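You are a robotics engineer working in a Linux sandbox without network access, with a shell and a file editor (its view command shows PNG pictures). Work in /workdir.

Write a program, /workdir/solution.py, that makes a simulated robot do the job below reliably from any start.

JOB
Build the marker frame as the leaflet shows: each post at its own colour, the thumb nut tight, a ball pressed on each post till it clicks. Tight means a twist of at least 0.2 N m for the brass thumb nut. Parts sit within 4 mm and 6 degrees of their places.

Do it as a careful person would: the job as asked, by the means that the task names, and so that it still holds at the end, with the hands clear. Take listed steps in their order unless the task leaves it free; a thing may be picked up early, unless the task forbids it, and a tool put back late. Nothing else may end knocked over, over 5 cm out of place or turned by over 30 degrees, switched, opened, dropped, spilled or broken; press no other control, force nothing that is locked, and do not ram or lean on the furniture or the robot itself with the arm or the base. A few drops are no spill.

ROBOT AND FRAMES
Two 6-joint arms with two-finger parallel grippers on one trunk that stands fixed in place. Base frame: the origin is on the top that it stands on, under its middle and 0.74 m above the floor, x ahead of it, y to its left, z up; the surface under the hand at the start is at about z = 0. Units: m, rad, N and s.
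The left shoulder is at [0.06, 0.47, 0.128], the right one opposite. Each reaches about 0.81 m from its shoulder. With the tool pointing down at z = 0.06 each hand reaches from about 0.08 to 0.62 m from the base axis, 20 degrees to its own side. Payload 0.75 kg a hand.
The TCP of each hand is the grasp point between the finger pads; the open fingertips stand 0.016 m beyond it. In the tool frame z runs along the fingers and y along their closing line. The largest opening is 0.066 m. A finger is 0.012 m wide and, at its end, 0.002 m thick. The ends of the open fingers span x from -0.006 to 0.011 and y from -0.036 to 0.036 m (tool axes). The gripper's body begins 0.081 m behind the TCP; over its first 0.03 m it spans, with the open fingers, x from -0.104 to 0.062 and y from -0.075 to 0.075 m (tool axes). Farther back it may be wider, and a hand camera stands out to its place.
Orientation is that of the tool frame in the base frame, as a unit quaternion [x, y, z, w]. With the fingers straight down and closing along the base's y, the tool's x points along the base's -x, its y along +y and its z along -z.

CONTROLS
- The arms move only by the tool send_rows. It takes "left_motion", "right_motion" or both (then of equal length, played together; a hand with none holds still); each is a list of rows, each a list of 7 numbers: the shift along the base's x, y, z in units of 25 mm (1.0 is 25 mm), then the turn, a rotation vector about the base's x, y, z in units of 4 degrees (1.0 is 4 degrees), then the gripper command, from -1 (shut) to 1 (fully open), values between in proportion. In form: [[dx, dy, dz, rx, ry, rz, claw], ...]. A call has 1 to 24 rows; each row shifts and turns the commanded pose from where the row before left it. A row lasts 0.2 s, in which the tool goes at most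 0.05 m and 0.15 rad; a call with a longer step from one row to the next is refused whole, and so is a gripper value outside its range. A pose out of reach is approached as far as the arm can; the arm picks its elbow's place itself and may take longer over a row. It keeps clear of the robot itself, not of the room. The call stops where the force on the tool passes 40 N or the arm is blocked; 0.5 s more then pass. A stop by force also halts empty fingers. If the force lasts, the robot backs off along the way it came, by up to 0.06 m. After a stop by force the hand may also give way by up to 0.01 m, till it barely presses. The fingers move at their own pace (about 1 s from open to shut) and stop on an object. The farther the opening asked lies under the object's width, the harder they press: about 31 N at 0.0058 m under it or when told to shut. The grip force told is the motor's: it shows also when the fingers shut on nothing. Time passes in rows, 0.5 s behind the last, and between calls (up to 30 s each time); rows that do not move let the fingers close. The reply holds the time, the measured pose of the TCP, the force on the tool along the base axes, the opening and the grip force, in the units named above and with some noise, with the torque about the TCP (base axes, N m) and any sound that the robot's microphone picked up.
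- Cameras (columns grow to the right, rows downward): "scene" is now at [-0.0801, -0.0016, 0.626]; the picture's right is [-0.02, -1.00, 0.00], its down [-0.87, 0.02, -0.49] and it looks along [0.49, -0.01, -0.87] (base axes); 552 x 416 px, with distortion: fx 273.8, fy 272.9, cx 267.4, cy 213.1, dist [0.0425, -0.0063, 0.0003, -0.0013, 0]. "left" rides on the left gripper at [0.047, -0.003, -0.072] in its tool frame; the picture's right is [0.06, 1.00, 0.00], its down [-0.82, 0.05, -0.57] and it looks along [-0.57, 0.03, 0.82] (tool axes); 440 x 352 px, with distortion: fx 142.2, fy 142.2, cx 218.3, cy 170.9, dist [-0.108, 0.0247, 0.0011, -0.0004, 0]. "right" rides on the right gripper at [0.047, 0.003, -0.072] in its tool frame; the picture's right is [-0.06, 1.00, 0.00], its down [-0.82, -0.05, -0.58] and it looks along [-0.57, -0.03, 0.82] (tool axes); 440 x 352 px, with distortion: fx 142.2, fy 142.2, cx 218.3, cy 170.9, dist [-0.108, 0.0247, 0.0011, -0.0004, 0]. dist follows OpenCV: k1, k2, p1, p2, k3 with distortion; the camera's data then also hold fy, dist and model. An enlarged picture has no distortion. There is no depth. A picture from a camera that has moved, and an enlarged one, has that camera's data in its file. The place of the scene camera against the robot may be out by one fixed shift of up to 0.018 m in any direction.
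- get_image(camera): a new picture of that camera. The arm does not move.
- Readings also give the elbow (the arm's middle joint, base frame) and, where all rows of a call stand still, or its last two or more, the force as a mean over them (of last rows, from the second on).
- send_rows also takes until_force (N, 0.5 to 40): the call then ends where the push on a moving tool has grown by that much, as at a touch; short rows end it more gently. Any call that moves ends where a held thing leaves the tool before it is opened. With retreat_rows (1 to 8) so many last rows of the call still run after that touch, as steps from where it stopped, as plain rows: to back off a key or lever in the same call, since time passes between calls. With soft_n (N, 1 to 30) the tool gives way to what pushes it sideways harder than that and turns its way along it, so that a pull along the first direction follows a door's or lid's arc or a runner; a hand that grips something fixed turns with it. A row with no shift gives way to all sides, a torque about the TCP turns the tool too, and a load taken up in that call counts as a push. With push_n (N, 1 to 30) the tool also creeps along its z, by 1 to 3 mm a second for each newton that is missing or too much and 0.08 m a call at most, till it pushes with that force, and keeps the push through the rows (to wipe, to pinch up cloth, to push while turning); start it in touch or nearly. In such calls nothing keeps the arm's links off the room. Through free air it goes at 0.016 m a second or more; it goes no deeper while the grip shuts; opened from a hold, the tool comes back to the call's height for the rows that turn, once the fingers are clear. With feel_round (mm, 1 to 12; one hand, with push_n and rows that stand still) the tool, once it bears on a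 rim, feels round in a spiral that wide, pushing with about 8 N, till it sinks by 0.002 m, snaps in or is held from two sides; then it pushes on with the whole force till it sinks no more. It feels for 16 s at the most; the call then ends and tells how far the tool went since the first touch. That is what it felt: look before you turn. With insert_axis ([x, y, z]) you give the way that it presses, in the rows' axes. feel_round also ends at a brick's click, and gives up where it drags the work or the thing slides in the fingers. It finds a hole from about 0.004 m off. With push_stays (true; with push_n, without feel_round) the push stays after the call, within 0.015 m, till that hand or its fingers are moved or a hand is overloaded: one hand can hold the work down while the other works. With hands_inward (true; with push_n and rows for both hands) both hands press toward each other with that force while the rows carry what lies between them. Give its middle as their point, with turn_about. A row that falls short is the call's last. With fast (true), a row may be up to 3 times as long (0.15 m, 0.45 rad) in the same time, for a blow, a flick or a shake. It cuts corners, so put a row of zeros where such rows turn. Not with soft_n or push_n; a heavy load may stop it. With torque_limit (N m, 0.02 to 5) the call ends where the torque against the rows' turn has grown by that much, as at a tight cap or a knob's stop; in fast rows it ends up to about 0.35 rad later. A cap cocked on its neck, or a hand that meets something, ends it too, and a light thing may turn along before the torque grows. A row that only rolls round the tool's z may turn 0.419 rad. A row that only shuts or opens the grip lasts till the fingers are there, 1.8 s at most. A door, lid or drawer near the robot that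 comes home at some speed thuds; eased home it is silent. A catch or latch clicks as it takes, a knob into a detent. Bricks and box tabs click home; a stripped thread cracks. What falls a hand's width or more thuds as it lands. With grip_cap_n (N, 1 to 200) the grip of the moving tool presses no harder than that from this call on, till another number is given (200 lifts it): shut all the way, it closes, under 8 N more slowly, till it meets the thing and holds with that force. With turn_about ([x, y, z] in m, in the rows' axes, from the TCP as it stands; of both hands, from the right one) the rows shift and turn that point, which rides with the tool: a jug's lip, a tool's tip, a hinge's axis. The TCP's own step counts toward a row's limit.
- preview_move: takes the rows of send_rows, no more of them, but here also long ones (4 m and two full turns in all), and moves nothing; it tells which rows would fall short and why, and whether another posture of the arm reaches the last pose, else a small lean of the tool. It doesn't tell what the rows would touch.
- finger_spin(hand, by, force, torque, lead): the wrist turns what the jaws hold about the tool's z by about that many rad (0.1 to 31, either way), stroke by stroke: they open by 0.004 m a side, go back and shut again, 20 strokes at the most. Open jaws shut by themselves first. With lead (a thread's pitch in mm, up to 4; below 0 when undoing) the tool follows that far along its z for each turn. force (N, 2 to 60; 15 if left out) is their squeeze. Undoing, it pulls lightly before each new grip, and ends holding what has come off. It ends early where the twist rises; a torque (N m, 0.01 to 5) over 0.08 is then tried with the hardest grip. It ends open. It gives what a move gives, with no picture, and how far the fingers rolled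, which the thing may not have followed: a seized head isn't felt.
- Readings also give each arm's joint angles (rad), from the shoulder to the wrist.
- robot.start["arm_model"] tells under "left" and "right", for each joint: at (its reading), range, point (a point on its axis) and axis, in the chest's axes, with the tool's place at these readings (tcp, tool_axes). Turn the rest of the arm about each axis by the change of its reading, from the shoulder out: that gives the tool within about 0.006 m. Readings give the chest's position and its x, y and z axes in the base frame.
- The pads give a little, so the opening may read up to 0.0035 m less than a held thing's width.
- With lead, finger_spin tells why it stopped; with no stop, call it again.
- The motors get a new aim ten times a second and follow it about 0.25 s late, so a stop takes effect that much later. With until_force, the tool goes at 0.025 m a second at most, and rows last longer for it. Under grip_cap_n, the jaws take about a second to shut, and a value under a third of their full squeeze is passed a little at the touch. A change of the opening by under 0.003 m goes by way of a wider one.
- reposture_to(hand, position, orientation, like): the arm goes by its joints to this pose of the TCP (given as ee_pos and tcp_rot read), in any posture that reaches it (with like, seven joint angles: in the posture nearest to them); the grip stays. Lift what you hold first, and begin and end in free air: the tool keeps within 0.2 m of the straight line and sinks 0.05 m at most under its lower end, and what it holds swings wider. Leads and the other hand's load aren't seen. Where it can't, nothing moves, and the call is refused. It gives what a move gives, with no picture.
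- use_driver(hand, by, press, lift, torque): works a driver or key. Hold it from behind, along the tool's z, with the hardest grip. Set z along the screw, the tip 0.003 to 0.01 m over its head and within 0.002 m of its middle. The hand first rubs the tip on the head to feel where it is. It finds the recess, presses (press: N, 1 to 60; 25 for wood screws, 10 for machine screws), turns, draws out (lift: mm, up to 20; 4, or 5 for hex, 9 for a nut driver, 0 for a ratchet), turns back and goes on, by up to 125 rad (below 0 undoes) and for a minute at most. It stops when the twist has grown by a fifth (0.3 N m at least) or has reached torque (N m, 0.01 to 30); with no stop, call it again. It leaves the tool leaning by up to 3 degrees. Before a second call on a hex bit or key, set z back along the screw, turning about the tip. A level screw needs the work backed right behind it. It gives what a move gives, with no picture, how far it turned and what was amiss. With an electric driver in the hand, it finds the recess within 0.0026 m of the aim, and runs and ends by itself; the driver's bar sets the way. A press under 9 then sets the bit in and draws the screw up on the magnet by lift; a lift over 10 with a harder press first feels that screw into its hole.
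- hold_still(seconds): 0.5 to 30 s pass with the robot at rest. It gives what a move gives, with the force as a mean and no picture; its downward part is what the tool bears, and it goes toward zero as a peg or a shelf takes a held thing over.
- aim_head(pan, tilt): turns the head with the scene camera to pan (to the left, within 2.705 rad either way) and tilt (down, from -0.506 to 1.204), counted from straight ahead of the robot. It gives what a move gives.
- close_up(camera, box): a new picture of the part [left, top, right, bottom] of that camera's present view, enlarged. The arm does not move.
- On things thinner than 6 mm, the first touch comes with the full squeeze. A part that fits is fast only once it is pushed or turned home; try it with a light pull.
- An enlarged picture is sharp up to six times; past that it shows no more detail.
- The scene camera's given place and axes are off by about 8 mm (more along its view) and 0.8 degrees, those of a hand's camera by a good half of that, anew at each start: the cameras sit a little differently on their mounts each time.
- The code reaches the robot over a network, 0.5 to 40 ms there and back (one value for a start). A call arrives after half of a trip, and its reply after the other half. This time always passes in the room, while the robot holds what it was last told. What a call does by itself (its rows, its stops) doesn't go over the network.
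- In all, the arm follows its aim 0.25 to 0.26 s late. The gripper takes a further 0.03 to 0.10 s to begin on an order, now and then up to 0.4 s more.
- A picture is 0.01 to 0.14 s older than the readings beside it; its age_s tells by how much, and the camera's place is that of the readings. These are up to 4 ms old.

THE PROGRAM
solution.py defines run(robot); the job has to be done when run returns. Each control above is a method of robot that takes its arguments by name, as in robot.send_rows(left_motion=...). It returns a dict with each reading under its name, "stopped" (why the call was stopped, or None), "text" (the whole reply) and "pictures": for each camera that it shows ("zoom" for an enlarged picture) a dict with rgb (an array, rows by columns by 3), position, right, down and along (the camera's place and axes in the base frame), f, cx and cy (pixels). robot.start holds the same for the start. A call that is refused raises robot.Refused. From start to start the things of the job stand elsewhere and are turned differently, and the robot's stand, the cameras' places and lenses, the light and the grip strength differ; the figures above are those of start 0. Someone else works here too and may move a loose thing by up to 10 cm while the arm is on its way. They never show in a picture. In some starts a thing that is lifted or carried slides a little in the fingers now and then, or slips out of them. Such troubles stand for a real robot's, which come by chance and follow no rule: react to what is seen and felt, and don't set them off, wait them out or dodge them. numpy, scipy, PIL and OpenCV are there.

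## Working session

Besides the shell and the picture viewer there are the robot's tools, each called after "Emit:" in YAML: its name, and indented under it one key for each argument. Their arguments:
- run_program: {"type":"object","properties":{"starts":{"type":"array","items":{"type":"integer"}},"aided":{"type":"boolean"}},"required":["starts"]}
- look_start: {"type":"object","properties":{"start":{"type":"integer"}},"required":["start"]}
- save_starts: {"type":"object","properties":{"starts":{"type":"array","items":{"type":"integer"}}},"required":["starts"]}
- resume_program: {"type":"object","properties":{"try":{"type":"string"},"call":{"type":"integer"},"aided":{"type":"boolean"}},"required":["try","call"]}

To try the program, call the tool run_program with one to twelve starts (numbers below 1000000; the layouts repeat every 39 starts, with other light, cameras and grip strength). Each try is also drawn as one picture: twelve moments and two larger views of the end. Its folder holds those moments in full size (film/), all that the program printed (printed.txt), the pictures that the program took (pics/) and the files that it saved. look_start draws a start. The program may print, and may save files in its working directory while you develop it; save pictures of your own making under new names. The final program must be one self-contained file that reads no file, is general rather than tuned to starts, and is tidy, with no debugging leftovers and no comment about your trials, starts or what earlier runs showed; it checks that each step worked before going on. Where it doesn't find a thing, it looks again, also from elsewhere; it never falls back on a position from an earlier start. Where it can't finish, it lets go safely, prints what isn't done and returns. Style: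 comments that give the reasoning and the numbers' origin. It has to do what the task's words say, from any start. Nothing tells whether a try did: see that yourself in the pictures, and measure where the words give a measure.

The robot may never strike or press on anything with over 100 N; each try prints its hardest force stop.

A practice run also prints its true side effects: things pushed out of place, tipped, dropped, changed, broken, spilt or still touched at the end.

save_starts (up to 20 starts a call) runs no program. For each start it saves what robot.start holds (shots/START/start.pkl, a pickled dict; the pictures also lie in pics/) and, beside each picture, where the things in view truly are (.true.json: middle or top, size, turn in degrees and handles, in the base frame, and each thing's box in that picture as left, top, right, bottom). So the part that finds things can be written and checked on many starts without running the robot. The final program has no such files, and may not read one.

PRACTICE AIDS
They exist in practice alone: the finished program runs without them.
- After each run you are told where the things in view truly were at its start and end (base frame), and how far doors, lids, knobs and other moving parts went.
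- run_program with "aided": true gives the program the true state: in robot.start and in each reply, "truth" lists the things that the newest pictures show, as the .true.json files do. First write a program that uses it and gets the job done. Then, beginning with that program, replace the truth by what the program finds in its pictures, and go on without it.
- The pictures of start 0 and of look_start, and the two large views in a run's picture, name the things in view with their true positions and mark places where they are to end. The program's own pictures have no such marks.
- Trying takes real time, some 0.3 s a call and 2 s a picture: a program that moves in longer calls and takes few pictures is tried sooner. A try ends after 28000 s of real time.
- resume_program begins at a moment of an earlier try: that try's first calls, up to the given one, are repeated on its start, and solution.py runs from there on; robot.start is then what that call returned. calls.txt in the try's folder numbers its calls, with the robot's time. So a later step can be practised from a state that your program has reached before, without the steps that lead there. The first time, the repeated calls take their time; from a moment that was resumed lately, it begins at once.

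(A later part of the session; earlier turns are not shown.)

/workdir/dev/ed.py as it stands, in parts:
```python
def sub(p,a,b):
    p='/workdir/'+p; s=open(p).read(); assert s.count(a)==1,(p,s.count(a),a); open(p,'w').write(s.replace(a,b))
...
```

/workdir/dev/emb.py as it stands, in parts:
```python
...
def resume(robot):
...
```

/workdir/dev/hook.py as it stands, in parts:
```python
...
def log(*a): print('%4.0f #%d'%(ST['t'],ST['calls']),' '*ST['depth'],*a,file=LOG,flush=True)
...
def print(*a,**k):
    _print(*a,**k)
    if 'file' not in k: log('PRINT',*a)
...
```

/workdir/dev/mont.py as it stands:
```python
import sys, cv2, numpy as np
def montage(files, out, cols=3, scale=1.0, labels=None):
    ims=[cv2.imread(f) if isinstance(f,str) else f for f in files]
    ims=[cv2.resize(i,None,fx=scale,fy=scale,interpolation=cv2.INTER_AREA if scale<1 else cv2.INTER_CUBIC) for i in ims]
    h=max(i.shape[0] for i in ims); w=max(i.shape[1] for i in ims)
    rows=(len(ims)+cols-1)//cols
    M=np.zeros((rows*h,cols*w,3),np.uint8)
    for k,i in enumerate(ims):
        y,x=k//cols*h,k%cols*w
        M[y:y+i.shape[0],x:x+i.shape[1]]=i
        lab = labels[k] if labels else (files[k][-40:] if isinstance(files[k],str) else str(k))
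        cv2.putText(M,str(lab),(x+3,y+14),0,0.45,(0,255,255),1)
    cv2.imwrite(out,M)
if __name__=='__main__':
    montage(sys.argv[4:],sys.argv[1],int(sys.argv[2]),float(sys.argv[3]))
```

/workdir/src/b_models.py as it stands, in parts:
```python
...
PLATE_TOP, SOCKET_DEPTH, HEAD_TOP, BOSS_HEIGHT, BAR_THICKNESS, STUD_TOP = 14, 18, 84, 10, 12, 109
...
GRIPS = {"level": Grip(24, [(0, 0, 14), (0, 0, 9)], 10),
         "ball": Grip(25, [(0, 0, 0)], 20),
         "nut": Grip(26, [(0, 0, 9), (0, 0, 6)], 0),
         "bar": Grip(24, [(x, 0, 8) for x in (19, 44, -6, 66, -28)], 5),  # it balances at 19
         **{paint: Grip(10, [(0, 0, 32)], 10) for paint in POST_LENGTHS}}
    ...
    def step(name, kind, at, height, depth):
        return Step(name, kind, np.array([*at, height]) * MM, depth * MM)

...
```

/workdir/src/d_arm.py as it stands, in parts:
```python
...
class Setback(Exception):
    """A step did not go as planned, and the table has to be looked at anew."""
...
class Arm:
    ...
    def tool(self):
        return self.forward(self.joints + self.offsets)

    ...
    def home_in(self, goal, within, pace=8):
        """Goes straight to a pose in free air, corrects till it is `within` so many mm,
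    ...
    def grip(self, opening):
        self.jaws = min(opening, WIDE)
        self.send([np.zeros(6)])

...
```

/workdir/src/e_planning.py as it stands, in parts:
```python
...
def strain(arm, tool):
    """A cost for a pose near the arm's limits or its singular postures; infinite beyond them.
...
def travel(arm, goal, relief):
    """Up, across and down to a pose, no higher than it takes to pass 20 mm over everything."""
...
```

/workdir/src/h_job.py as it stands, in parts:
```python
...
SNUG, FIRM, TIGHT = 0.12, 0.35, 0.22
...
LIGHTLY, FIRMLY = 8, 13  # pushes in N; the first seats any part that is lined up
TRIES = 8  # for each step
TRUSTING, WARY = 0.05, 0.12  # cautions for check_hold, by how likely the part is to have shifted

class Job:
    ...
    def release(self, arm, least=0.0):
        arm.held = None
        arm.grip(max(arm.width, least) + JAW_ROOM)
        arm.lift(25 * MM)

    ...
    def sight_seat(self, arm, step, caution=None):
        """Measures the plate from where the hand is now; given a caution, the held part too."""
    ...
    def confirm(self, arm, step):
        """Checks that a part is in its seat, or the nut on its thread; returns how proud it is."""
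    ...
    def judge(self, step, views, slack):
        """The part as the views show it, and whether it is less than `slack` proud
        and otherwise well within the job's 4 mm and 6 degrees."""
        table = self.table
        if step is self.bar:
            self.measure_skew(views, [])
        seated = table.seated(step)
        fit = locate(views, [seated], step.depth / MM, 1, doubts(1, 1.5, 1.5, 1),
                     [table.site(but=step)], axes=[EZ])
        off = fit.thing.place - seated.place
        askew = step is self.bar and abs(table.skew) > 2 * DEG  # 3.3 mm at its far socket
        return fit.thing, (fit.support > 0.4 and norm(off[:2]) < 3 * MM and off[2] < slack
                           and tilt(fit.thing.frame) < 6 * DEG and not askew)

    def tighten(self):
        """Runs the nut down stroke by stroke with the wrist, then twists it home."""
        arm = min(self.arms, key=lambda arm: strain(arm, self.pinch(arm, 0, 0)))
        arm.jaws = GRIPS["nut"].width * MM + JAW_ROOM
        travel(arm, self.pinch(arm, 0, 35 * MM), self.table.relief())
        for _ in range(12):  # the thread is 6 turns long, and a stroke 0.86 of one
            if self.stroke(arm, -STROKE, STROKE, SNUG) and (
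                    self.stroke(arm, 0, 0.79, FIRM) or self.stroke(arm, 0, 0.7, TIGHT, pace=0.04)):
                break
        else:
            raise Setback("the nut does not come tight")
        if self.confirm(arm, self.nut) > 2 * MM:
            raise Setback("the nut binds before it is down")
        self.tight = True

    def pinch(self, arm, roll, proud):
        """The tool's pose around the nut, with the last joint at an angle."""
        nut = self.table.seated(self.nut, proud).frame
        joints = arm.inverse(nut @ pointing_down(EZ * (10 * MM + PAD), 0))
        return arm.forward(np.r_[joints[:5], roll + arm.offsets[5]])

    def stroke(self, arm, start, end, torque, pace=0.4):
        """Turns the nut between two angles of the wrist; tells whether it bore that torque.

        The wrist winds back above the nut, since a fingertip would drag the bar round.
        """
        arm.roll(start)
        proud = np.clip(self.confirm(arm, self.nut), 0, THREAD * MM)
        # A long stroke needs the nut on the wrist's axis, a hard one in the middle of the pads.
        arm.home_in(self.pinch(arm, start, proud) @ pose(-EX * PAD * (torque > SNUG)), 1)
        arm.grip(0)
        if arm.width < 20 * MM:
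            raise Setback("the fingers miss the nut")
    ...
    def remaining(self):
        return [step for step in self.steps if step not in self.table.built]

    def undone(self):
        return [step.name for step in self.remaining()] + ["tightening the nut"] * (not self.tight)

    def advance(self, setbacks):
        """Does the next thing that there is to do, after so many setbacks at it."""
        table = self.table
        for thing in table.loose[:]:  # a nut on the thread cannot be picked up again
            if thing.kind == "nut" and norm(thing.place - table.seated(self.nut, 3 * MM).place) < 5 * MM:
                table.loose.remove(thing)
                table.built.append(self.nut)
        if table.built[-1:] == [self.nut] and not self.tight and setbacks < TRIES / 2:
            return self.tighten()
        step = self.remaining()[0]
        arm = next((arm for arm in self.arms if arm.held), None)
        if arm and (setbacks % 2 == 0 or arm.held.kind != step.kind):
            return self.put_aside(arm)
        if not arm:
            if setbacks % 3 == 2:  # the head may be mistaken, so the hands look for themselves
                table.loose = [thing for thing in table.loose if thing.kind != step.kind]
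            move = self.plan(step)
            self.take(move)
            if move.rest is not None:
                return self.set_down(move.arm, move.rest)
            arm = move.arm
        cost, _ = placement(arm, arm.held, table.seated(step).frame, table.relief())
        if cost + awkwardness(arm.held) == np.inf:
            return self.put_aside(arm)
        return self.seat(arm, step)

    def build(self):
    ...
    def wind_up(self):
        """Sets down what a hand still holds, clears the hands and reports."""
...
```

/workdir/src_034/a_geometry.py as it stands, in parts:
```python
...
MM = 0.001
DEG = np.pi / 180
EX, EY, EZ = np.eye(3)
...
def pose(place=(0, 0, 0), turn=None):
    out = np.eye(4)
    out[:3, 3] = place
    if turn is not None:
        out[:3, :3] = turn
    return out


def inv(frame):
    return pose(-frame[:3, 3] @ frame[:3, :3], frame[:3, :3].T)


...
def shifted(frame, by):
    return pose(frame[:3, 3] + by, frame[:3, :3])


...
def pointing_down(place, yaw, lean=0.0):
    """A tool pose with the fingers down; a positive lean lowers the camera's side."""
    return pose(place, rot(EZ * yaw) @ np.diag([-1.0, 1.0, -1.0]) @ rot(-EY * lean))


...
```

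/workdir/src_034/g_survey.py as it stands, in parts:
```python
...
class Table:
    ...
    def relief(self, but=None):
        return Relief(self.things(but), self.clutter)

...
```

```bash
cd /workdir; cat src/e_planning.py
```

```text
# ------------------------------------------------------------------- planning

def cloud(x, y, z, step):
    """Points that fill a box given in mm."""
    ticks = [np.linspace(a, b, int(np.ceil(abs(b - a) / step)) + 1) for a, b in (x, y, z)]
    return np.array(list(itertools.product(*ticks))) * MM


def filled(thing, margin):
    """Points that fill a thing's bounding box, grown by `margin` mm."""
    corners = thing.at(pose()).bounds(margin) / MM
    return apply(thing.frame, cloud(*zip(corners[0], corners[-1]), 15))


@functools.cache
def hand_cloud(opening):
    """Points on the hand in the tool's frame. The body's spans are those of its data sheet."""
    half, points = opening / 2 / MM, []
    for z in np.arange(16, -81, -6):
        front, back, thick = (np.interp(z, (-50, -16, 16), sizes)
                              for sizes in ((26, 14.5, 8.3), (-26, -13.4, -1.7), (22, 16.5, 2)))
        points += [cloud((back, front), (side * half, side * (half + thick)), (z, z), 9)
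                   for side in (1, -1)]
    return np.vstack([*points,
                      cloud((32, 62), (-15, 15), (-68, -81), 10),  # camera
                      cloud((-35, 35), (-75, 75), (-81, -111), 12),  # rail
                      cloud((-104, 62), (-30, 30), (-81, -111), 12),  # bracket
                      cloud((-45, 45), (-45, 45), (-111, -240), 30)])  # motor and wrist


SIGHT_LINE = np.linspace((47, 0, -72), (12, 0, -4), 20) * MM  # from a hand's camera to its fingertips


class Relief:
    """The height of whatever stands on the table, as a map of 2 mm cells.

    The hand always comes and goes vertically, so a pose that clears the map
    can also be approached and left.
    """
    CELL, CORNER, SHAPE = 2 * MM, np.array([-0.2, -0.9]), (450, 900)

    def __init__(self, things, clutter):
        heights = clutter.copy()
        for thing in things:
            cells = np.array(self.cells(thing.bounds(2)))
            window = tuple(slice(low, high + 1) for low, high in zip(cells.min(1), cells.max(1)))
            ground = self.ground(window)
            eye = np.array([*thing.place[:2], 100.0])  # so far up that the rays are vertical
            tops = eye[2] - thing.hit(eye, unit(ground.reshape(-1, 3) - eye))
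            heights[window] = np.maximum(heights[window], tops.reshape(ground.shape[:2]))
        self.bare, self.tight, self.roomy = heights, grown(heights, 1), grown(heights, 6)

    @classmethod
    def ground(cls, window=np.s_[:450, :900]):
        places = np.moveaxis(np.mgrid[window], 0, -1) * cls.CELL + cls.CORNER
        return np.dstack([places, np.zeros(places.shape[:2])])

    @classmethod
    def cells(cls, points):
        cells = np.rint((points[..., :2] - cls.CORNER) / cls.CELL).astype(int)
        return tuple(np.moveaxis(np.clip(cells, 0, np.array(cls.SHAPE) - 1), -1, 0))

    def clearance(self, points):
        """The least height of the points over the map, and over all within 12 mm of them."""
        cells = self.cells(points)
        return (points[:, 2] - self.tight[cells]).min(), (points[:, 2] - self.roomy[cells]).min()

    def crowding(self, arm, tool, hand):
        """A cost for things near the hand's points or in its camera's way; infinite if they touch."""
        points, sight = apply(tool, hand), apply(tool, SIGHT_LINE)
        cells = self.cells(points)
        if np.any(points[:, 2] < self.tight[cells]) or (room := leeway(arm, tool, hand)) < -10 * MM:
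            return np.inf
        return (0.3 * np.sqrt(np.sum(points[:, 2] < self.roomy[cells] + 10 * MM))
                + 2 * np.any(sight[:, 2] < self.tight[self.cells(sight)])
                + 40 * ramp(room / MM, 10, -10) ** 2)


def leeway(arm, tool, hand):
    """How far the hand's points keep from the zone around its base that the arm will not enter.

    Previews show that zone as 116 mm in radius, give or take 8, and 83 mm
    high. The arm goes by its joints as they are read.
    """
    points = apply(arm.forward(arm.inverse(tool) - arm.offsets), hand)
    return np.maximum(norm((points - arm.shoulder)[:, :2]) - 116 * MM, points[:, 2] - 83 * MM).min()


def grown(image, cells):
    return cv2.dilate(image, cv2.getStructuringElement(cv2.MORPH_ELLIPSE, (2 * cells + 1,) * 2))


def strain(arm, tool):
    """A cost for a pose near the arm's limits or its singular postures; infinite beyond them.

    With the elbow at 0.55 rad, 9 mm of reach are left for corrections.
    """
    joints = arm.inverse(tool)
    low, high = arm.limits + arm.offsets
    room = np.minimum(joints - np.maximum(low + 0.1, [-2.2, -1.2, 0.55, -1.9, 0.35, -3]),
                      np.minimum(high - 0.1, [2.2, 1.2, 2.8, 1.9, 3, 3]) - joints)
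    if room.min() < 0:
        return np.inf
    return np.sum(ramp(room, 0.4, 0) ** 2) * 2 + 0.5 * joints[3] ** 2 + 0.03 * joints[5] ** 2


def sweep(arm, start, end):
    """Joint angles between two postures, at most 30 mm and 0.1 rad of the tool apart."""
    tools = [arm.forward(joints) for joints in np.linspace(start, end, 9)]
    steps = np.array([gap(a, b) for a, b in zip(tools, tools[1:])])
    count = int(8 * max(norm(steps[:, :3]).max() / (30 * MM), norm(steps[:, 3:]).max() / 0.1)) + 1
    return np.linspace(start, end, count + 1)[1:]


def raised(arm, tool, height):
    """The pose lifted to a height, and drawn toward the shoulder as far as elbow and wrist need,
    but not so far that the way up would lead through the arm's base."""
    rise = EZ * max(height - tool[2, 3], 0)
    inward = unit((arm.shoulder - tool[:3, 3] + arm.hand * tool[:3, 2]) * [1, 1, 0])
    for _ in range(60):
        joints = arm.inverse(shifted(tool, rise))
        at_ease = joints[2] > 0.55 and joints[4] - arm.offsets[4] < arm.limits[1, 4] - 0.03
        if at_ease or leeway(arm, tool, hand_cloud(WIDE)) < 15 * MM:
            break
        tool = shifted(tool, 2 * MM * inward)
    return shifted(tool, rise)


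def tucked(arm, waist):
    """The posture with the hand 0.25 m out and 0.25 m up, above everything on the table."""
    return arm.inverse(pointing_down(arm.shoulder * [1, 1, 0] + 0.25 * (heading(waist) + EZ), waist))


def travel(arm, goal, relief):
    """Up, across and down to a pose, no higher than it takes to pass 20 mm over everything."""
    points = hand_cloud(max(arm.jaws, arm.width))
    if arm.held:
        points = np.vstack([points, filled(arm.held, 5)])
    start = arm.tool
    for height in np.arange(max(start[2, 3], goal[2, 3]), 0.26, 15 * MM).tolist() + [None]:
        first, last = (raised(arm, end, height or 0.22) for end in (start, goal))
        stops = [arm.inverse(first), arm.inverse(last)]
        # A wide swing at full reach would pass over what stands beside the job.
        if height is None or stops[0][0] * stops[1][0] < 0:
            stops[1:1] = [tucked(arm, stop[0]) for stop in stops]
        across = np.vstack([sweep(arm, a, b) for a, b in zip(stops, stops[1:])])
        fine = np.vstack([np.linspace(a, b, 4) for a, b in zip([stops[0], *across], across)])
        if all(min(relief.clearance(apply(tool, points))[1], leeway(arm, tool, points)) > 20 * MM
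               for tool in map(arm.forward, fine)):
            break
    arm.follow(np.vstack([arm.line(start, first, 20), across, arm.line(last, goal, 20)]))
    arm.rebase()
    if norm(gap(arm.tool, goal)[:3]) > 4 * MM:
        arm.home_in(goal, 3)


def park(arm, relief):
    """Clears the job and the head's view: an empty hand swings out to its own side as well."""
    goal = arm.forward(tucked(arm, arm.joints[0] if arm.held else np.sign(arm.shoulder[1]) * 1.1))
    if norm(gap(arm.tool, goal)[:3]) > 30 * MM:
        travel(arm, goal, relief)


def overhead(arm, spot, height, relief):
    """The cheapest (cost, pose) at a height over a spot from which the hand's camera looks at it."""
    ways = []
    for yaw, lean, _ in USUAL:
        tool = pointing_down(spot, yaw, lean)
        sight = (tool @ arm.mount)[:3, 2]
        tool = shifted(tool, height * sight / sight[2])
        ways.append((strain(arm, tool) + relief.crowding(arm, tool, hand_cloud(WIDE))
                     + 8 * norm(sight[:2]) ** 2, tool))
    return cheapest(ways)


Move = collections.namedtuple("Move", "cost arm thing held rest", defaults=[None] * 4)
NO_MOVE = Move(np.inf)
YAWS = np.arange(-180, 180, 15) * DEG
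LEANS = np.array([-45, -38, -25, -12, 0, 12, 22, 32, 42, 50]) * DEG
# The hand's yaw, lean and sideways slant for a grasp: the usual ones, and those for a tight corner.
USUAL = list(itertools.product(YAWS, LEANS, [0]))
CRAMPED = list(itertools.product([*YAWS, *YAWS + 7.5 * DEG], LEANS, np.arange(-16, 17, 8) * DEG))
JAW_ROOM = 14 * MM  # by so much the jaws are wider than a thing while they come and go
PAD = np.array([2.5, 0, 10.5]) * MM  # the spot between the pads that a thing is pinched at
DEEP_PAD = PAD - 4 * MM * EZ  # that for a ball, which touches each pad in just one point
REGRASP = 5  # the cost of setting a thing down and taking it up again


def cheapest(ways, default=None):
    return min(ways, key=lambda way: way[0], default=default)


def grasps(arm, thing, relief, failed, angles):
    """The cheapest Move for each distinct way of holding a thing.

    Tool poses near `failed` ones cost more, so that a retry differs.
    """
    grip, corners, found = GRIPS[thing.kind], thing.corners, {}
    hand = hand_cloud(grip.width * MM + JAW_ROOM)
    for (rank, spot), (yaw, lean, slant) in itertools.product(enumerate(grip.spots), angles):
        turn = pointing_down(thing.place, yaw, lean)[:3, :3]
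        if thing.kind == "bar":
            closing = thing.frame[:3, 1] * np.sign(turn[:, 1] @ thing.frame[:3, 1])
        else:
            closing = unit(turn[:, 1] - (turn[:, 1] @ thing.axis) * thing.axis)
        if closing @ turn[:, 1] < np.cos(14 * DEG) or slant and thing.kind in POST_LENGTHS:
            continue
        turn = rot(swing(turn[:, 1], closing)) @ turn @ rot(EX * slant)
        # An upright nut goes on the wrist's axis.
        pad = {"nut": PAD if lean else PAD * EZ, "ball": DEEP_PAD}.get(thing.kind, PAD)
        tool = pose(apply(thing.frame, np.multiply(spot, MM)) - turn @ pad, turn)
        cost = strain(arm, tool) + strain(arm, shifted(tool, 30 * MM * EZ))
        # The bar's raised end could come right before the camera.
        if cost < np.inf and norm(corners - apply(tool, SIGHT_LINE[0])).min() > 30 * MM:
            # A thin or low thing is pinched a little above its spot, to spare the table.
            rise = np.clip(2 * MM - relief.clearance(apply(tool, hand))[0], 0, 4 * MM)
            tool = shifted(tool, rise * EZ)
            cost += relief.crowding(arm, tool, hand) + 2 * rank + 0.5 * rise / MM
            cost += lean ** 2 + 12 * abs(slant)
            for miss in (gap(tool, other) for other in failed):
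                cost += (norm(miss[:3]) < 20 * MM) * (1 + 2 * (norm(miss[3:]) < 40 * DEG))
            held = thing.at(inv(tool) @ thing.frame)
            way = rank, lean, slant == 0, held.frame[0, 0 if thing.kind == "bar" else 2] > -0.01
            found[way] = cheapest([found.get(way, NO_MOVE), Move(cost, arm, thing, held)])
    return sorted((move for move in found.values() if move.arm), key=lambda move: move.cost)


def centred(held):
    """A thing in the tool's frame, as the shut jaws leave it: midway between them, and
    square to them unless they have pinched it at a slant, by its edges."""
    spot = apply(held.frame, np.multiply(GRIPS[held.kind].spots[0], MM))
    if held.kind == "bar":
        turn = swing(held.frame[:3, 1], EY * np.sign(held.frame[1, 1]))
    else:
        turn = swing(held.axis, unit(held.axis * [1, 0, 1])) * (held.kind != "ball")
    return held.at(shifted(turned(held.frame, turn * (norm(turn) < 6 * DEG), spot), -EY * spot[1]))


def placement(arm, held, goal, relief, on_table=False):
    """The cheapest (cost, pose) for a held thing, among the spins that its goal allows."""
    hand, best = hand_cloud(GRIPS[held.kind].width * MM + JAW_ROOM), (np.inf, goal)
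    for spin in YAWS if on_table or held.kind != "bar" else [0]:
        frame = turned(goal, spin * EZ, apply(goal, held.solids[0].centre))
        tool = frame @ inv(held.frame)
        cost = strain(arm, tool) + strain(arm, shifted(tool, 30 * MM * EZ))
        if cost < best[0] and not (on_table and relief.roomy[relief.cells(filled(held.at(frame), 0))].any()):
            best = cheapest([best, (cost + relief.crowding(arm, tool, hand), frame)])
    return best


def awkwardness(held):
    """A cost for seating a part that is held so; infinite where it cannot be done."""
    lean = np.arctan2(-held.axis[0], -held.axis[2])
    slanted = abs(held.axis[1]) > np.sin(6 * DEG)
    # The nut has to turn about the wrist's axis, and the camera has to see a ball's stem.
    if {"nut": slanted or abs(lean) > 5 * DEG, "ball": lean < 0}.get(held.kind, slanted):
        return np.inf
    return 4 * (lean - GRIPS[held.kind].lean * DEG) ** 2


def tipped(thing, angle, spot):
    """The thing tipped on to a tilt in degrees, the way that it leans, and resting on a spot."""
    axis = np.cos(angle * DEG) * EZ + np.sin(angle * DEG) * heading(np.arctan2(*thing.axis[1::-1]))
    return thing.at(turned(thing.frame, swing(thing.axis, axis), spot)).resting(spot)


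# From so many degrees off a tilt, a squat part rocks into it, which spares the hand a steep lean.
ROCKING = {("nut", 0): 22, ("nut", 90): 6, ("level", 0): 22, ("level", 90): 15}


def setting_down(move, angle, spot, relief):
    """The Move continued to where the thing rests on the table, at a tilt in degrees."""
    thing = move.held.at(pointing_down(spot, 0) @ move.held.frame)
    lean = tilt(thing.frame) / DEG - angle
    angle += np.sign(lean) * np.clip(abs(lean) - 28, 0, ROCKING.get((thing.kind, angle), 0))
    goal = tipped(thing, angle, spot).frame
    cost, rest = placement(move.arm, move.held, goal, relief, on_table=True)
    return move._replace(cost=move.cost + cost, rest=rest)


def settled(thing):
    """A thing that is let go on the table, as it comes to rest."""
    angle = min(RESTS[thing.kind], key=lambda angle: abs(angle * DEG - tilt(thing.frame)))
    return tipped(thing, angle, thing.footing * [1, 1, 0])


def steady_tilts(kind):
    """The tilts at which a part can be left on the table; a post would topple if stood up."""
    return RESTS[kind][kind in POST_LENGTHS:3]


class Planner:
    """Finds the first Move on a part's way to its seat.

    Where no arm can take it there at once, it is set down on the way: within
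    the other arm's reach, or turned by the quarter turn that a wrist can lean.
    """

    def __init__(self, arms, relief, failed):
        self.arms, self.relief, self.failed, self.known = arms, relief, failed, {}

    def spots(self):
        """Well spaced free places on the table, roomy ones that both arms reach first."""
        ground, spots = Relief.ground(), []
        room = cv2.distanceTransform(np.uint8(self.relief.bare <= 0), cv2.DIST_L2, 5) * Relief.CELL
        far = np.max([norm((ground - arm.shoulder)[..., :2]) for arm in self.arms], axis=0)
        rank = np.where((room > 28 * MM) & (ground[..., 0] > 0.06), far - 4 * np.minimum(room, 0.05), np.inf)
        while len(spots) < 14 and rank.min() < np.inf:
            spots.append(ground[np.unravel_index(rank.argmin(), rank.shape)])
            rank[norm(ground - spots[-1]) < 0.07] = np.inf
        return spots

    def moves(self, thing, thorough):
        """The ways to take a thing up; if `thorough`, odd ones too where no usual one is good."""
        if thing not in self.known:
            for angles in (USUAL, CRAMPED)[:1 + thorough]:
                self.known[thing] = [move for arm in self.arms if norm(thing.footing - arm.shoulder) < 0.81
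                                     for move in grasps(arm, thing, self.relief, self.failed, angles)]
                if cheapest(self.known[thing], NO_MOVE).cost < 8:
                    break
        return self.known[thing]

    def route(self, thing, seat, stops, bound=np.inf, first=True):
        """The cheapest way with at most so many stops, if it costs under `bound`."""
        moves, best = self.moves(thing, first), Move(bound)
        for move in moves:
            if (cost := move.cost + awkwardness(move.held)) < best.cost:
                cost += placement(move.arm, move.held, seat, self.relief)[0]
                best = cheapest([best, move._replace(cost=cost)])
        if not stops:
            return best
        # A stop leaves the thing more upright; only the first may just get it out of a tight place.
        now, tilts = tilt(thing.frame) / DEG, steady_tilts(thing.kind)
        for angle in [tilts[0], *(angle for angle in tilts[1:] if angle < now + (15 if first else -15))]:
            ways = (cheapest((setting_down(move, angle, spot, self.relief) for move in moves
                              if move.cost + REGRASP < best.cost), NO_MOVE) for spot in self.spots)
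            for way in itertools.islice((way for way in ways if way.cost < np.inf), 10 if stops == 1 else 4):
                if (cost := way.cost + REGRASP) + 1 < best.cost:
                    onward = self.route(settled(thing.at(way.rest)), seat, stops - 1, best.cost - cost - 1, False)
                    if onward.arm:
                        best = way._replace(cost=cost + onward.cost)
        return best
```

```bash
cd /workdir; cat dev/tail_run.py dev/emb.py dev/ed.py; cat dev/hook.py; python3 dev/mont.py view/m.png 2 1 runs/036_start125/o160* runs/036_start125/o163*
```

```text
def run(robot):
    ST['start']=robot.start
    job=resume(robot) if 'SNAP' in globals() else Job(Spy(robot))
    try:
        try: job.build()
        finally: job.wind_up()
    except Exception: log(traceback.format_exc()); print(traceback.format_exc()[-300:])
import sys,zlib,base64
b=base64.b85encode(zlib.compress(open(sys.argv[1],'rb').read(),9)).decode()
open('/workdir/dev/_snap.py','w').write('import zlib,base64\nSNAP=pickle.loads(zlib.decompress(base64.b85decode(%r)))\n'%b+'''
def resume(robot):
    S=SNAP; spy=Spy(robot); now=robot.start
    spy.start=ST['start']={**S['start'],'pictures':{k:{**p,'rgb':np.zeros((352,440,3) if k in('left','right') else (416,552,3),np.uint8)} for k,p in S['cam'].items()}}
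    global finger_shot
    fs=finger_shot; finger_shot=lambda a:None; j=Job(spy); finger_shot=fs
    for a,d in zip(j.arms,S['arms']):
        d.pop('limits'); vars(a).update(d); a.held=None; was=a.joints
        if a.side+'_ee_pos' in now: a.read(now)
        if norm(was-a.joints)>.02: a.aim=a.joints
        a.held=d['held'] and part(*d['held'])
    t=j.table; t.plate=S['plate']; t.built=[j.steps[i] for i in S['built']]
    t.loose=[part(*x) for x in S['loose']]; t.boards=[Thing(k,[Prism('wood',c[:4]/MM,c[4:]/MM)],F) for k,c,F in S['boards']]; t.clutter=np.float32(S['clutter']/500); j.tight=S['tight']; t.skew=S.get('skew',0)
    j.calibrated=True; j.head.picture=spy.start['pictures']['head']; j.head.camera=View(j.head.picture); j.head.camera.frame,j.head.gains=S['head']
    return j
''')
def sub(p,a,b):
    p='/workdir/'+p; s=open(p).read(); assert s.count(a)==1,(p,s.count(a),a); open(p,'w').write(s.replace(a,b))
def between(p,a,b,new):
    p='/workdir/'+p; s=open(p).read(); i=s.index(a); k=s.index(b,i+1) if b else len(s); open(p,'w').write(s[:i]+new+s[k:])
A,B,C,D,E,F,G,H,Z=['src/'+n+'.py' for n in 'a_geometry b_models c_vision d_arm e_planning f_calibration g_survey h_job z_main'.split()]
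import pickle,time,sys,traceback
np.set_printoptions(precision=1,suppress=True,linewidth=200)
U=doubts(1,1,1,1)
NAMES={'bubble level':'level','long red post':'red','marker ball':'ball','brass thumb nut':'nut','cross bar':'bar','medium blue post':'blue','short yellow post':'yellow','marker plate':'plate'}
LOG=open('log.txt','w'); ST={'t':0,'n':0,'calls':0,'depth':0,'truth':None}
def log(*a): print('%4.0f #%d'%(ST['t'],ST['calls']),' '*ST['depth'],*a,file=LOG,flush=True)
def draw(view,things,others=(),scale=2):
    im=cv2.resize(np.uint8(np.clip(view.rgb[:,:,::-1],0,255)),None,fx=scale,fy=scale,interpolation=cv2.INTER_CUBIC)
    for t in things:
        o=Outline(view,t,[x for x in [*things,*others] if x is not t])
        if not len(o.points): continue
        o.search(4); off,w=o.match(np.zeros(len(o.points)),1.0)
        for p,a,b in zip(o.pixels,off,w):
            cv2.circle(im,tuple(np.int32(np.round(((p+.5)*scale-.5)*16))),16,(0,255,0) if b>.08 and abs(a)<1.2 else (255,0,255),-1,cv2.LINE_AA,4)
    return im
def save(tag,im):
    ST['n']+=1; cv2.imwrite('o%03d_%s.jpg'%(ST['n'],tag),im); return 'o%03d'%ST['n']
def brief(t): return '%s%s t%.0f'%(t.kind,np.int32(np.round(t.place*1000)),tilt(t.frame)/DEG)
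def plain(x):
    if isinstance(x,(list,tuple)): return [plain(y) for y in x]
    if isinstance(x,(View,Thing,Cylinder,Sphere,Prism,Placed)): return {'__':type(x).__name__,**{k:(cv2.imencode('.png',np.uint8(np.clip(v+.5,0,255)))[1] if k=='rgb' else plain(v)) for k,v in vars(x).items()}}
    return x
def note(fit,views,guess,others,who,args=None):
    if who in ('take','check_hold','judge') and args: pickle.dump(plain(args),open('o%03d_%s.pkl'%(ST['n']+1,who),'wb'))
    if who in ('take','check_hold','sight_seat','judge','sight_plate','find_mount','inspect','measure_skew'):
        log(who,brief(fit.thing),'sup %.2f n %d'%(fit.support,fit.count),gap(guess.frame,guess.toward(fit.thing.frame).frame if guess.kind not in('plate','fingers') else fit.thing.frame)/U,save(who,np.hstack([draw(v,[fit.thing],others,1.5) for v in views])))
_Fit,_locate=Fit,locate
def Fit(views,guess,doubt,others=()):
    f=_Fit(views,guess,doubt,others); who=sys._getframe(1).f_code.co_name
    if who in('check_hold','take'): log('same sup %.2f n %d'%(f.support,f.count))
    elif who not in('sight_seat','sight_plate'): note(f,views,guess,others,who)
    return f
def locate(views,guesses,reach,step,doubt,others=(),**k):
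    f=_locate(views,guesses,reach,step,doubt,others,**k); note(f,views,guesses[0],others,sys._getframe(1).f_code.co_name,[views,guesses,reach,step,doubt,others,list(k.items())]); return f
class Spy:
    def __init__(s,r): s.r=r; s.start=r.start; s.Refused=r.Refused
    def __getattr__(s,n):
        def f(**k):
            r=getattr(s.r,n)(**k); ST['calls']+=1; ST['t']=r.get('time',ST['t']); ST['truth']=r.get('truth',ST['truth']); ST['last']=r if 'left_ee_pos' in r else ST.get('last'); ST['grip']=max(r.get('left_grasp_force',0),r.get('right_grasp_force',0)) or ST.get('grip')
            extra=[l for l in r['text'].split('\n') if l.startswith(('heard','stopped','felt','feel')) or 'out of reach' in l]
            opt={a:b for a,b in k.items() if not a.endswith('motion') and a!='insert_axis'}
            if n=='send_rows' and (extra or opt):
                h='left' if 'left_motion' in k else 'right'; log(opt,'F',r[h+'_ft_force'],'T',r[h+'_wrist_torque'],'w',r[h+'_gripper_width'],extra)
            elif extra: log(n,extra)
            return r
        return f
def wrap(cls,name,after=None,before=None):
    g=getattr(cls,name)
    def f(self,*a,**k):
        if before: before(self,*a)
        r=g(self,*a,**k)
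        if after: after(self,r,*a)
        return r
    setattr(cls,name,f)
def _upd(t,r,view):
    log('survey',' '.join(brief(x) for x in t.things()[:-3]))
    im=draw(view,t.things()[:-3],(),1); m=np.argwhere(im.any(2)); im=im[m[:,0].min():m[:,0].max()]; log(save('survey',im))
wrap(Table,'update',_upd)
def snapshot(j,*a):
    t=j.table; idx=lambda s:[i for i,x in enumerate(j.steps) if x is s][0]
    pickle.dump(dict(start={k:v for k,v in ST['start'].items() if k not in('pictures','truth','text')},cam={s:{k:v for k,v in p.items() if k!='rgb'} for s,p in [*ST['start']['pictures'].items(),('head',j.head.picture)]},head=(j.head.camera.frame,j.head.gains),plate=t.plate,built=[idx(s) for s in t.built],loose=[(x.kind,x.frame) for x in t.loose],tight=j.tight,skew=t.skew,
      boards=[(b.kind,b.solids[0].corners,b.frame) for b in t.boards],clutter=np.uint8(t.clutter*500),
      arms=[{**{k:v for k,v in vars(a).items() if k not in('robot','camera','held')},'held':a.held and (a.held.kind,a.held.frame)} for a in j.arms]),open('s%04d.pkl'%ST['calls'],'wb'))
wrap(Job,'advance',None,snapshot)
wrap(Job,'plan',lambda j,m,step:log('PLAN',step.name,m.arm.side,'cost %.1f'%m.cost,brief(m.thing),'lean %.0f'%(np.arctan2(-m.held.axis[0],-m.held.axis[2])/DEG),'via '+brief(m.thing.at(m.rest)) if m.rest is not None else ''))
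for _n in('press_home','start_thread','click_on'): wrap(Job,_n,lambda j,r,arm,step,*a:log('home',r,gap(arm.load.toward(j.table.seated(step).frame).frame,arm.load.frame)/U),lambda j,arm,step,*a:log('mouth',gap(arm.load.toward(j.table.seated(step).frame).frame,arm.load.frame)/U,arm.upthrust))
wrap(Job,'measure_skew',lambda j,r,*a:log('skew %.1f'%(j.table.skew/DEG)))
wrap(Job,'take',lambda j,r,m:log('held w %.1f'%(m.arm.width*1000),ST.get('grip'),gap(m.held.frame,m.held.toward(m.arm.held.frame).frame)/U))
_calibrate=calibrate
def calibrate(*a):
    r=_calibrate(*a); log('cal',r[1]*1000); return r
wrap(Job,'calibrate',lambda j,r:[log(a.side,a.offsets/DEG,gap(a.told_mount,a.mount)/U,a.gains*100) for a in j.arms])
_print=print
def print(*a,**k):
    _print(*a,**k)
    if 'file' not in k: log('PRINT',*a)
_follow=Arm.follow
def _f(self,path):
    aim0=self.aim
    try: return _follow(self,path)
    except Setback as e:
        if 'stopped' in str(e): pickle.dump((self.side,aim0,path-self.offsets,self.joints,ST['last']['text']),open('stop%04d.pkl'%ST['calls'],'wb'))
        raise
Arm.follow=_fTraceback (most recent call last):
  File "/workdir/dev/mont.py", line 15, in <module>
    montage(sys.argv[4:],sys.argv[1],int(sys.argv[2]),float(sys.argv[3]))
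    ~~~~~~~^^^^^^^^^^^^^^^^^^^^^^^^^^^^^^^^^^^^^^^^^^^^^^^^^^^^^^^^^^^^^^
  File "/workdir/dev/mont.py", line 4, in montage
    ims=[cv2.resize(i,None,fx=scale,fy=scale,interpolation=cv2.INTER_AREA if scale<1 else cv2.INTER_CUBIC) for i in ims]
         ~~~~~~~~~~^^^^^^^^^^^^^^^^^^^^^^^^^^^^^^^^^^^^^^^^^^^^^^^^^^^^^^^^^^^^^^^^^^^^^^^^^^^^^^^^^^^^^^^
cv2.error: OpenCV(4.12.0) /io/opencv/modules/imgproc/src/resize.cpp:4208: error: (-215:Assertion failed) !ssize.empty() in function 'resize'
```

```bash
cd /workdir; python3 dev/mont.py view/m.png 2 1 runs/036_start125/o160*.jpg runs/036_start125/o163*.jpg
```

```text
(no output)
```

View /workdir/view/m.png

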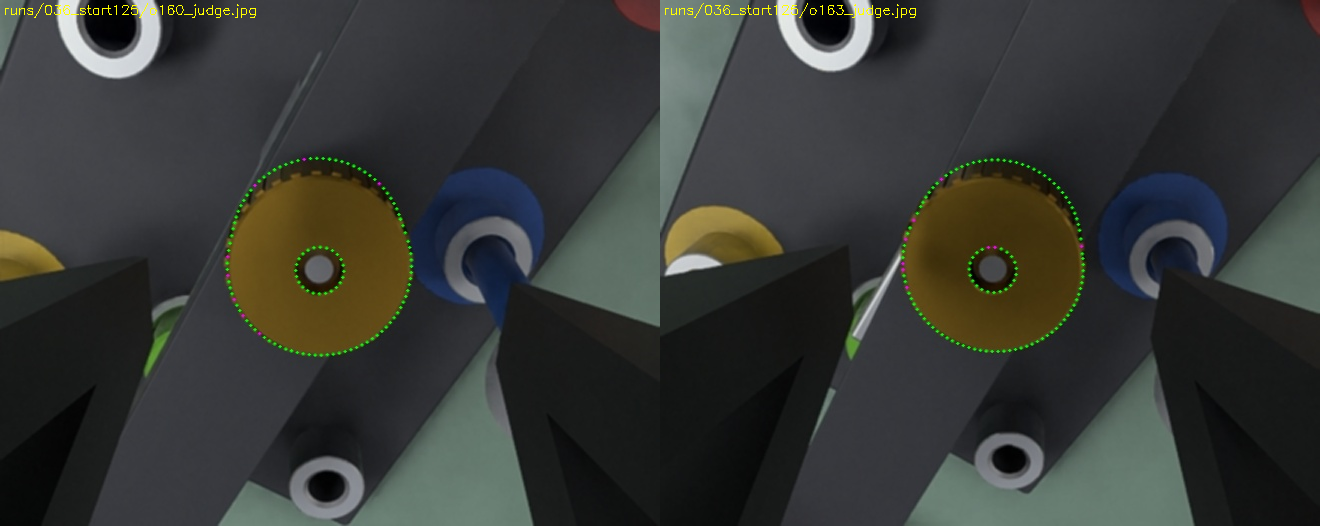

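```bash
cd /workdir; cp -r src src_036; grep -n "def pointing_down" -A8 src/a_geometry.py; for f in runs/03[2-6]_*/log.txt; do grep -h " skew " $f | awk '{print $NF}' | awk 'BEGIN{m=0}{a=$1<0?-$1:$1; if(a>m)m=a}END{printf "%s ", m}'; done; echo
cat > dev/e48.py <<'EOF'
from ed import *
sub(H,'''TRIES = 8  # for each step
''','''ASKEW = 2 * DEG  # of the bar, which has 4 degrees of play; this puts its far socket 3.3 mm off
TRIES = 8  # for each step
''')
sub(H,'''abs(table.skew) > 2 * DEG  # 3.3 mm at its far socket''','''abs(table.skew) > ASKEW''')
sub(H,'''    def tighten(self):
        """Runs the nut down stroke by stroke with the wrist, then twists it home."""
''','''    def tighten(self, may_undo):
        """Runs the nut down stroke by stroke with the wrist, then twists it home."""
''')
sub(H,'''            raise Setback("the nut binds before it is down")
        self.tight = True
''','''            raise Setback("the nut binds before it is down")
        if may_undo and abs(self.table.skew) > ASKEW:
            self.straighten(arm)
            raise Setback("the bar had turned under the nut, which is undone again")
        self.tight = True

    def straighten(self, arm):
        """Undoes the nut by a third of a turn, and shuts the fingers where the bar should lie."""
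        def astride(yaw, lean):  # between the nut and the far socket, with the pads on the bar's sides
            return self.table.plate @ pointing_down(np.array([55, 0, HEAD_TOP + 17]) * MM, yaw, lean)

        self.stroke(arm, 1, -1, 3 * FIRM)
        way = min(itertools.product((0, np.pi), (0, -20 * DEG, 20 * DEG)),
                  key=lambda way: strain(arm, astride(*way)))
        travel(arm, shifted(astride(*way), 30 * MM * EZ), self.table.relief())
        self.sight_seat(arm, self.nut)
        arm.home_in(astride(*way), 0.8)
        arm.grip(0)
        self.release(arm, GRIPS["bar"].width * MM)
''')
sub(H,'''        return [step.name for step in self.remaining()] + ["tightening the nut"] * (not self.tight)
''','''        return ([step.name for step in self.remaining()] + ["tightening the nut"] * (not self.tight)
                + ["straightening the bar"] * int(abs(self.table.skew) > ASKEW))
''')
sub(H,'''            return self.tighten()''','''            return self.tighten(may_undo=setbacks < 2)''')
EOF
cd dev; python3 e48.py; cd ..
cat > dev/tail_skew.py <<'EOF'
def run(robot):
    ST['start']=robot.start
    job=resume(robot); job.tight=False
    try:
        if robot.start['time']<1000:
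            a=job.arms[0]
            log('tip over bar',(inv(job.table.plate)@a.tool@pose(EZ*16*MM))[:3,3]/MM, robot.start['text'])
            v=job.sight_seat(a,job.nut)
            log('tip over bar',(inv(job.table.plate)@a.tool@pose(EZ*16*MM))[:3,3]/MM)
            job.release(a,26*MM); job.confirm(a,job.nut)
        try: job.build()
        finally: job.wind_up()
    except Exception: log(traceback.format_exc()); print(traceback.format_exc()[-300:])
EOF
python3 dev/emb.py runs/036_start125/s0913.pkl; dev/mk.sh dev/hook.py dev/_snap.py dev/tail_skew.py; sed -n 910,915p runs/036_start125/calls.txt
```

```text
96:def pointing_down(place, yaw, lean=0.0):
97-    """A tool pose with the fingers down; a positive lean lowers the camera's side."""
98-    return pose(place, rot(EZ * yaw) @ np.diag([-1.0, 1.0, -1.0]) @ rot(-EY * lean))
99-
100-
101-# --------------------------------------------------------------------- solids
102-# Things are modelled as a few solids each. A solid has corners that span it, and
103-# tells where rays hit it (what hides what, and how high it is) and its edges as
104-# seen from an eye: points, tangents and the direction that leads off it.
0.3 0.5 0.4 0 0.7 0.3 0.5 0.3 0.4 0.5 0.2 0.3 1.4 1.0 0.7 0.5 0.4 0 0 0.6 0.8 0.3 0.7 0.7 1.0 0.9 0.3 0 0.8 0.2 1.1 0.4 0.9 0.6 0 0.6 0.5 0.5 1.0 0 0.4 0 0.1 0.1 1 0.7 0.6 0.2 0.6 0.3 0.4 0.4 4.1 0.6 0.4 0.8 0.6 0.6 
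910 1013.3 s close_up
911 1013.3 s close_up
912 1013.4 s close_up
913 1013.4 s close_up
914 1018.5 s send_rows
915 1021.8 s send_rows
```

Emit:
resume_program:
  try: "036_start125"
  call: 880

```text
start 125: the program ran to its end; ended at 1399 s after 391 calls; force stops 0; side effects: none; picture: runs/037_start125/film.png
truly, at the start (base frame, m): marker plate middle [0.275, 0.02, 0.055], turned -90.0 degrees; bubble level middle [0.163, 0.085, 0.009], turned 41.0 degrees; cross bar middle [0.428, -0.023, 0.015], turned 91.0 degrees; medium blue post middle [0.193, 0.297, 0.04], turned -96.0 degrees; short yellow post middle [0.197, 0.342, 0.03], turned -96.0 degrees; long red post middle [0.277, 0.243, 0.05], turned -96.0 degrees; medium blue post middle [0.282, 0.287, 0.04], turned -96.0 degrees; short yellow post middle [0.188, 0.252, 0.03], turned -96.0 degrees; long red post middle [0.287, 0.332, 0.05], turned -96.0 degrees; brass thumb nut middle [0.258, -0.425, 0.007], turned -130.0 degrees; marker ball middle [0.159, -0.083, 0.015], turned -21.0 degrees; marker ball middle [0.115, -0.058, 0.015], turned 87.0 degrees; marker ball middle [0.205, -0.273, 0.025], turned -10.0 degrees; marker ball middle [0.302, -0.154, 0.025], turned 150.0 degrees; marker ball middle [0.27, -0.2, 0.025], turned -90.0 degrees; marker ball middle [0.27, -0.25, 0.025], turned -90.0 degrees
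truly, at the end (base frame, m): marker plate middle [0.275, 0.02, 0.055], turned -90.0 degrees; bubble level middle [0.275, -0.042, 0.023], turned 71.0 degrees; cross bar middle [0.275, 0.002, 0.099], turned -90.0 degrees; medium blue post middle [0.227, 0.095, 0.05], turned -80.0 degrees; short yellow post middle [0.275, 0.078, 0.122], turned 113.0 degrees; long red post middle [0.323, 0.095, 0.06], turned -95.0 degrees; medium blue post middle [0.323, 0.02, 0.05], turned -20.0 degrees; short yellow post middle [0.227, -0.055, 0.04], turned -81.0 degrees; long red post middle [0.274, -0.075, 0.142], turned -66.0 degrees; brass thumb nut middle [0.275, 0.02, 0.103], turned 72.0 degrees; marker ball middle [0.323, 0.095, 0.114], turned -21.0 degrees; marker ball middle [0.323, 0.02, 0.094], turned 133.0 degrees; marker ball middle [0.275, 0.078, 0.156], turned -99.0 degrees; marker ball middle [0.227, -0.055, 0.074], turned -180.0 degrees; marker ball middle [0.227, 0.095, 0.094], turned -119.0 degrees; marker ball middle [0.274, -0.075, 0.196], turned -44.0 degrees
Setback: the bar had turned under the nut, which is undone again
The marker frame is built.
```

```bash
cd /workdir; grep -v "survey\|sight_seat\|measure_skew" runs/037_start125/log.txt | head -75 | cut -c1-220
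```

```text
   0 #0  tip over bar [ 1.1 -0.5 96. ] time: 987.4
left_ee_pos: [0.2742, 0.0186, 0.1114]
left_tcp_rot: [0.531, 0.847, -0.014, -0.006]
left_ft_force: [-0.6, 0.0, 1.8]
left_wrist_torque: [0.09, -0.06, 0.03]
left_gripper_width: 0.0241
left_grasp_force: 33.2
left_joint angles: [1.115, 0.525, 0.0, 1.201, 0.031, 1.41, -0.012]
left_elbow: [0.1491, 0.2889, 0.358]
right_ee_pos: [0.1688, -0.6873, 0.2536]
right_tcp_rot: [0.55, 0.835, 0.009, 0.0]
right_ft_force: [1.2, -0.2, -0.6]
right_wrist_torque: [0.0, -0.02, 0.0]
right_gripper_width: 0.0388
right_grasp_force: 0.0
right_joint angles: [-1.121, -0.374, 0.0, 1.862, 0.017, 1.663, 0.045]
right_elbow: [0.0371, -0.421, 0.4287]
left joints allow a turn about the tool's z of: [2.967, -2.967]
chest position: [-0.0001, -0.0, 0.1281]
chest axes: [[1.0, 0.0, 0.0], [0.0, 1.0, 0.0], [0.0, 0.0, 1.0]]
head pan, tilt: [-0.155, 1.127]
 988 #3  skew 4.0
 988 #3  tip over bar [ 0.8  0.5 97. ]
 992 #8  skew 4.0
 992 #8  judge nut[276  22  95] t1 sup 0.94 n 114 [ 0.1  0.3 -0.1  0.5 -0.5 -0. ] o005
1003 #23  o006
1018 #31  skew 3.9
1018 #31  judge nut[276  22  95] t1 sup 0.88 n 110 [ 0.3  0.  -0.   0.2 -0.5 -0. ] o009
1025 #38  {'torque_limit': 0.12} F [2.1, -2.9, 0.7] T [0.2, 0.27, -0.15] w 0.0241 ['stopped in row 3 (left hand): the torque grew by the amount asked; the commanded pose is now the measured one']
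1031 #44  skew 4.0
1031 #44  judge nut[276  21  94] t1 sup 0.94 n 113 [ 0.   0.1 -0.8  0.3  0.3  0. ] o012
1040 #53  {'torque_limit': 0.35} F [-3.3, 4.4, 0.6] T [-0.17, -0.21, 0.33] w 0.0248 []
1044 #59  skew 3.9
1044 #59  judge nut[276  21  95] t1 sup 0.90 n 107 [-0.   0.2 -0.2  0.5 -0.1  0. ] o015
1052 #68  {'torque_limit': 0.22} F [1.7, -1.7, 1.0] T [0.03, 0.31, -0.15] w 0.0241 ['stopped in row 3 (left hand): the torque grew by the amount asked; the commanded pose is now the measured one']
1056 #73  skew 3.9
1056 #73  judge nut[276  22  95] t1 sup 0.97 n 115 [-0.   0.4  0.1  0.1 -0.6 -0. ] o018
1058 #77  skew 3.9
1058 #77  judge nut[275  21  94] t1 sup 0.84 n 103 [-0.2 -0.  -1.9  0.7  0.1  0. ] o021
1067 #86  {'torque_limit': 1.0499999999999998} F [-3.7, 7.3, 0.4] T [-0.61, -0.01, -0.04] w 0.0245 []
1076 #93  skew 3.3
1085 #101  PRINT Setback: the bar had turned under the nut, which is undone again
1095 #116  o024
1111 #124  skew -0.1
1111 #124  judge nut[276  22  96] t0 sup 0.90 n 113 [ 0.  -0.4  0.2  0.6  0.2  0. ] o027
1119 #131  {'torque_limit': 0.12} F [4.7, -8.4, 5.9] T [0.26, 0.09, -0.34] w 0.0245 ['stopped in row 7 (left hand): the torque grew by the amount asked; the commanded pose is now the measured one']
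1124 #137  skew -0.1
1124 #137  judge nut[276  21  96] t0 sup 0.94 n 114 [-0.   0.  -0.1 -0.1  0.1 -0. ] o030
1130 #144  {'torque_limit': 0.35} F [-2.1, 4.3, -1.0] T [-0.18, -0.26, 0.31] w 0.0252 []
1134 #150  skew -0.1
1134 #150  judge nut[276  22  95] t1 sup 0.92 n 110 [ 0.   0.  -0.   0.2 -0.3 -0. ] o033
1139 #154  {'torque_limit': 0.22} F [1.0, 0.2, 2.3] T [-0.24, 0.1, -0.13] w 0.0241 ['stopped in row 3 (left hand): the torque grew by the amount asked; the commanded pose is now the measured one']
1143 #159  skew -0.1
1143 #159  judge nut[275  21  95] t0 sup 0.93 n 113 [-0.1  0.   0.1  0.1 -0.   0. ] o036
1153 #174  o037
1153 #174  PLAN red post at (96, 0) mm on the bar left cost 1.6 red[284 334   4] t0 lean 22 
1166 #179  take red[286 333   4] t0 sup 0.91 n 63 [ 2.4 -0.2  0.1 -0.1 -0.2  0. ] o038
1170 #184  take red[286 333   5] t1 sup 0.92 n 140 [-0.1 -0.6  0.6 -0.5  0.2 -0. ] o039
1170 #184  same sup 0.98 n 81
1176 #189  same sup 0.74 n 70
1176 #189  check_hold red[285 334  31] t1 sup 0.87 n 82 [-0.   0.5  0.7  0.1  0.1 -0. ] o040
1176 #189  check_hold red[285 334  31] t1 sup 0.94 n 88 [ 0.   0.7  0.7  1.2 -0.2 -0. ] o041
1176 #189  held w 8.5 33.6 [ 0.3 -0.2  0.2  0.1  1.  -0.1]
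1186 #197  same sup 0.99 n 86
1186 #197  check_hold red[279 -74 146] t0 sup 0.99 n 86 [-0.   0.1  0.1  0.  -0.  -0. ] o042
1186 #197  check_hold red[279 -74 146] t1 sup 0.99 n 86 [-0.   0.2  0.1  0.3  0.1  0. ] o043
1186 #197  skew -0.2
1192 #205  skew -0.2
1196 #210  mouth [ 0.5 -0.2 17.1 -0.1 -0.   0. ] 2.6
1199 #211  {'push_n': 8} F [-0.6, 2.0, 9.5] T [0.19, -0.01, -0.01] w 0.0085 []
1202 #212  {'push_n': 1} F [0.4, -1.6, 7.0] T [0.24, 0.05, -0.02] w 0.0085 []
1202 #212  home True [ 0.9 -1.8 -0.9 -0.8 -0.2  0. ]
1206 #217  skew -0.3
1206 #217  judge red[276 -74  95] t1 sup 0.80 n 66 [ 0.2 -0.2 -0.3  1.2  0.1 -0. ] o050
1216 #232  o051
```

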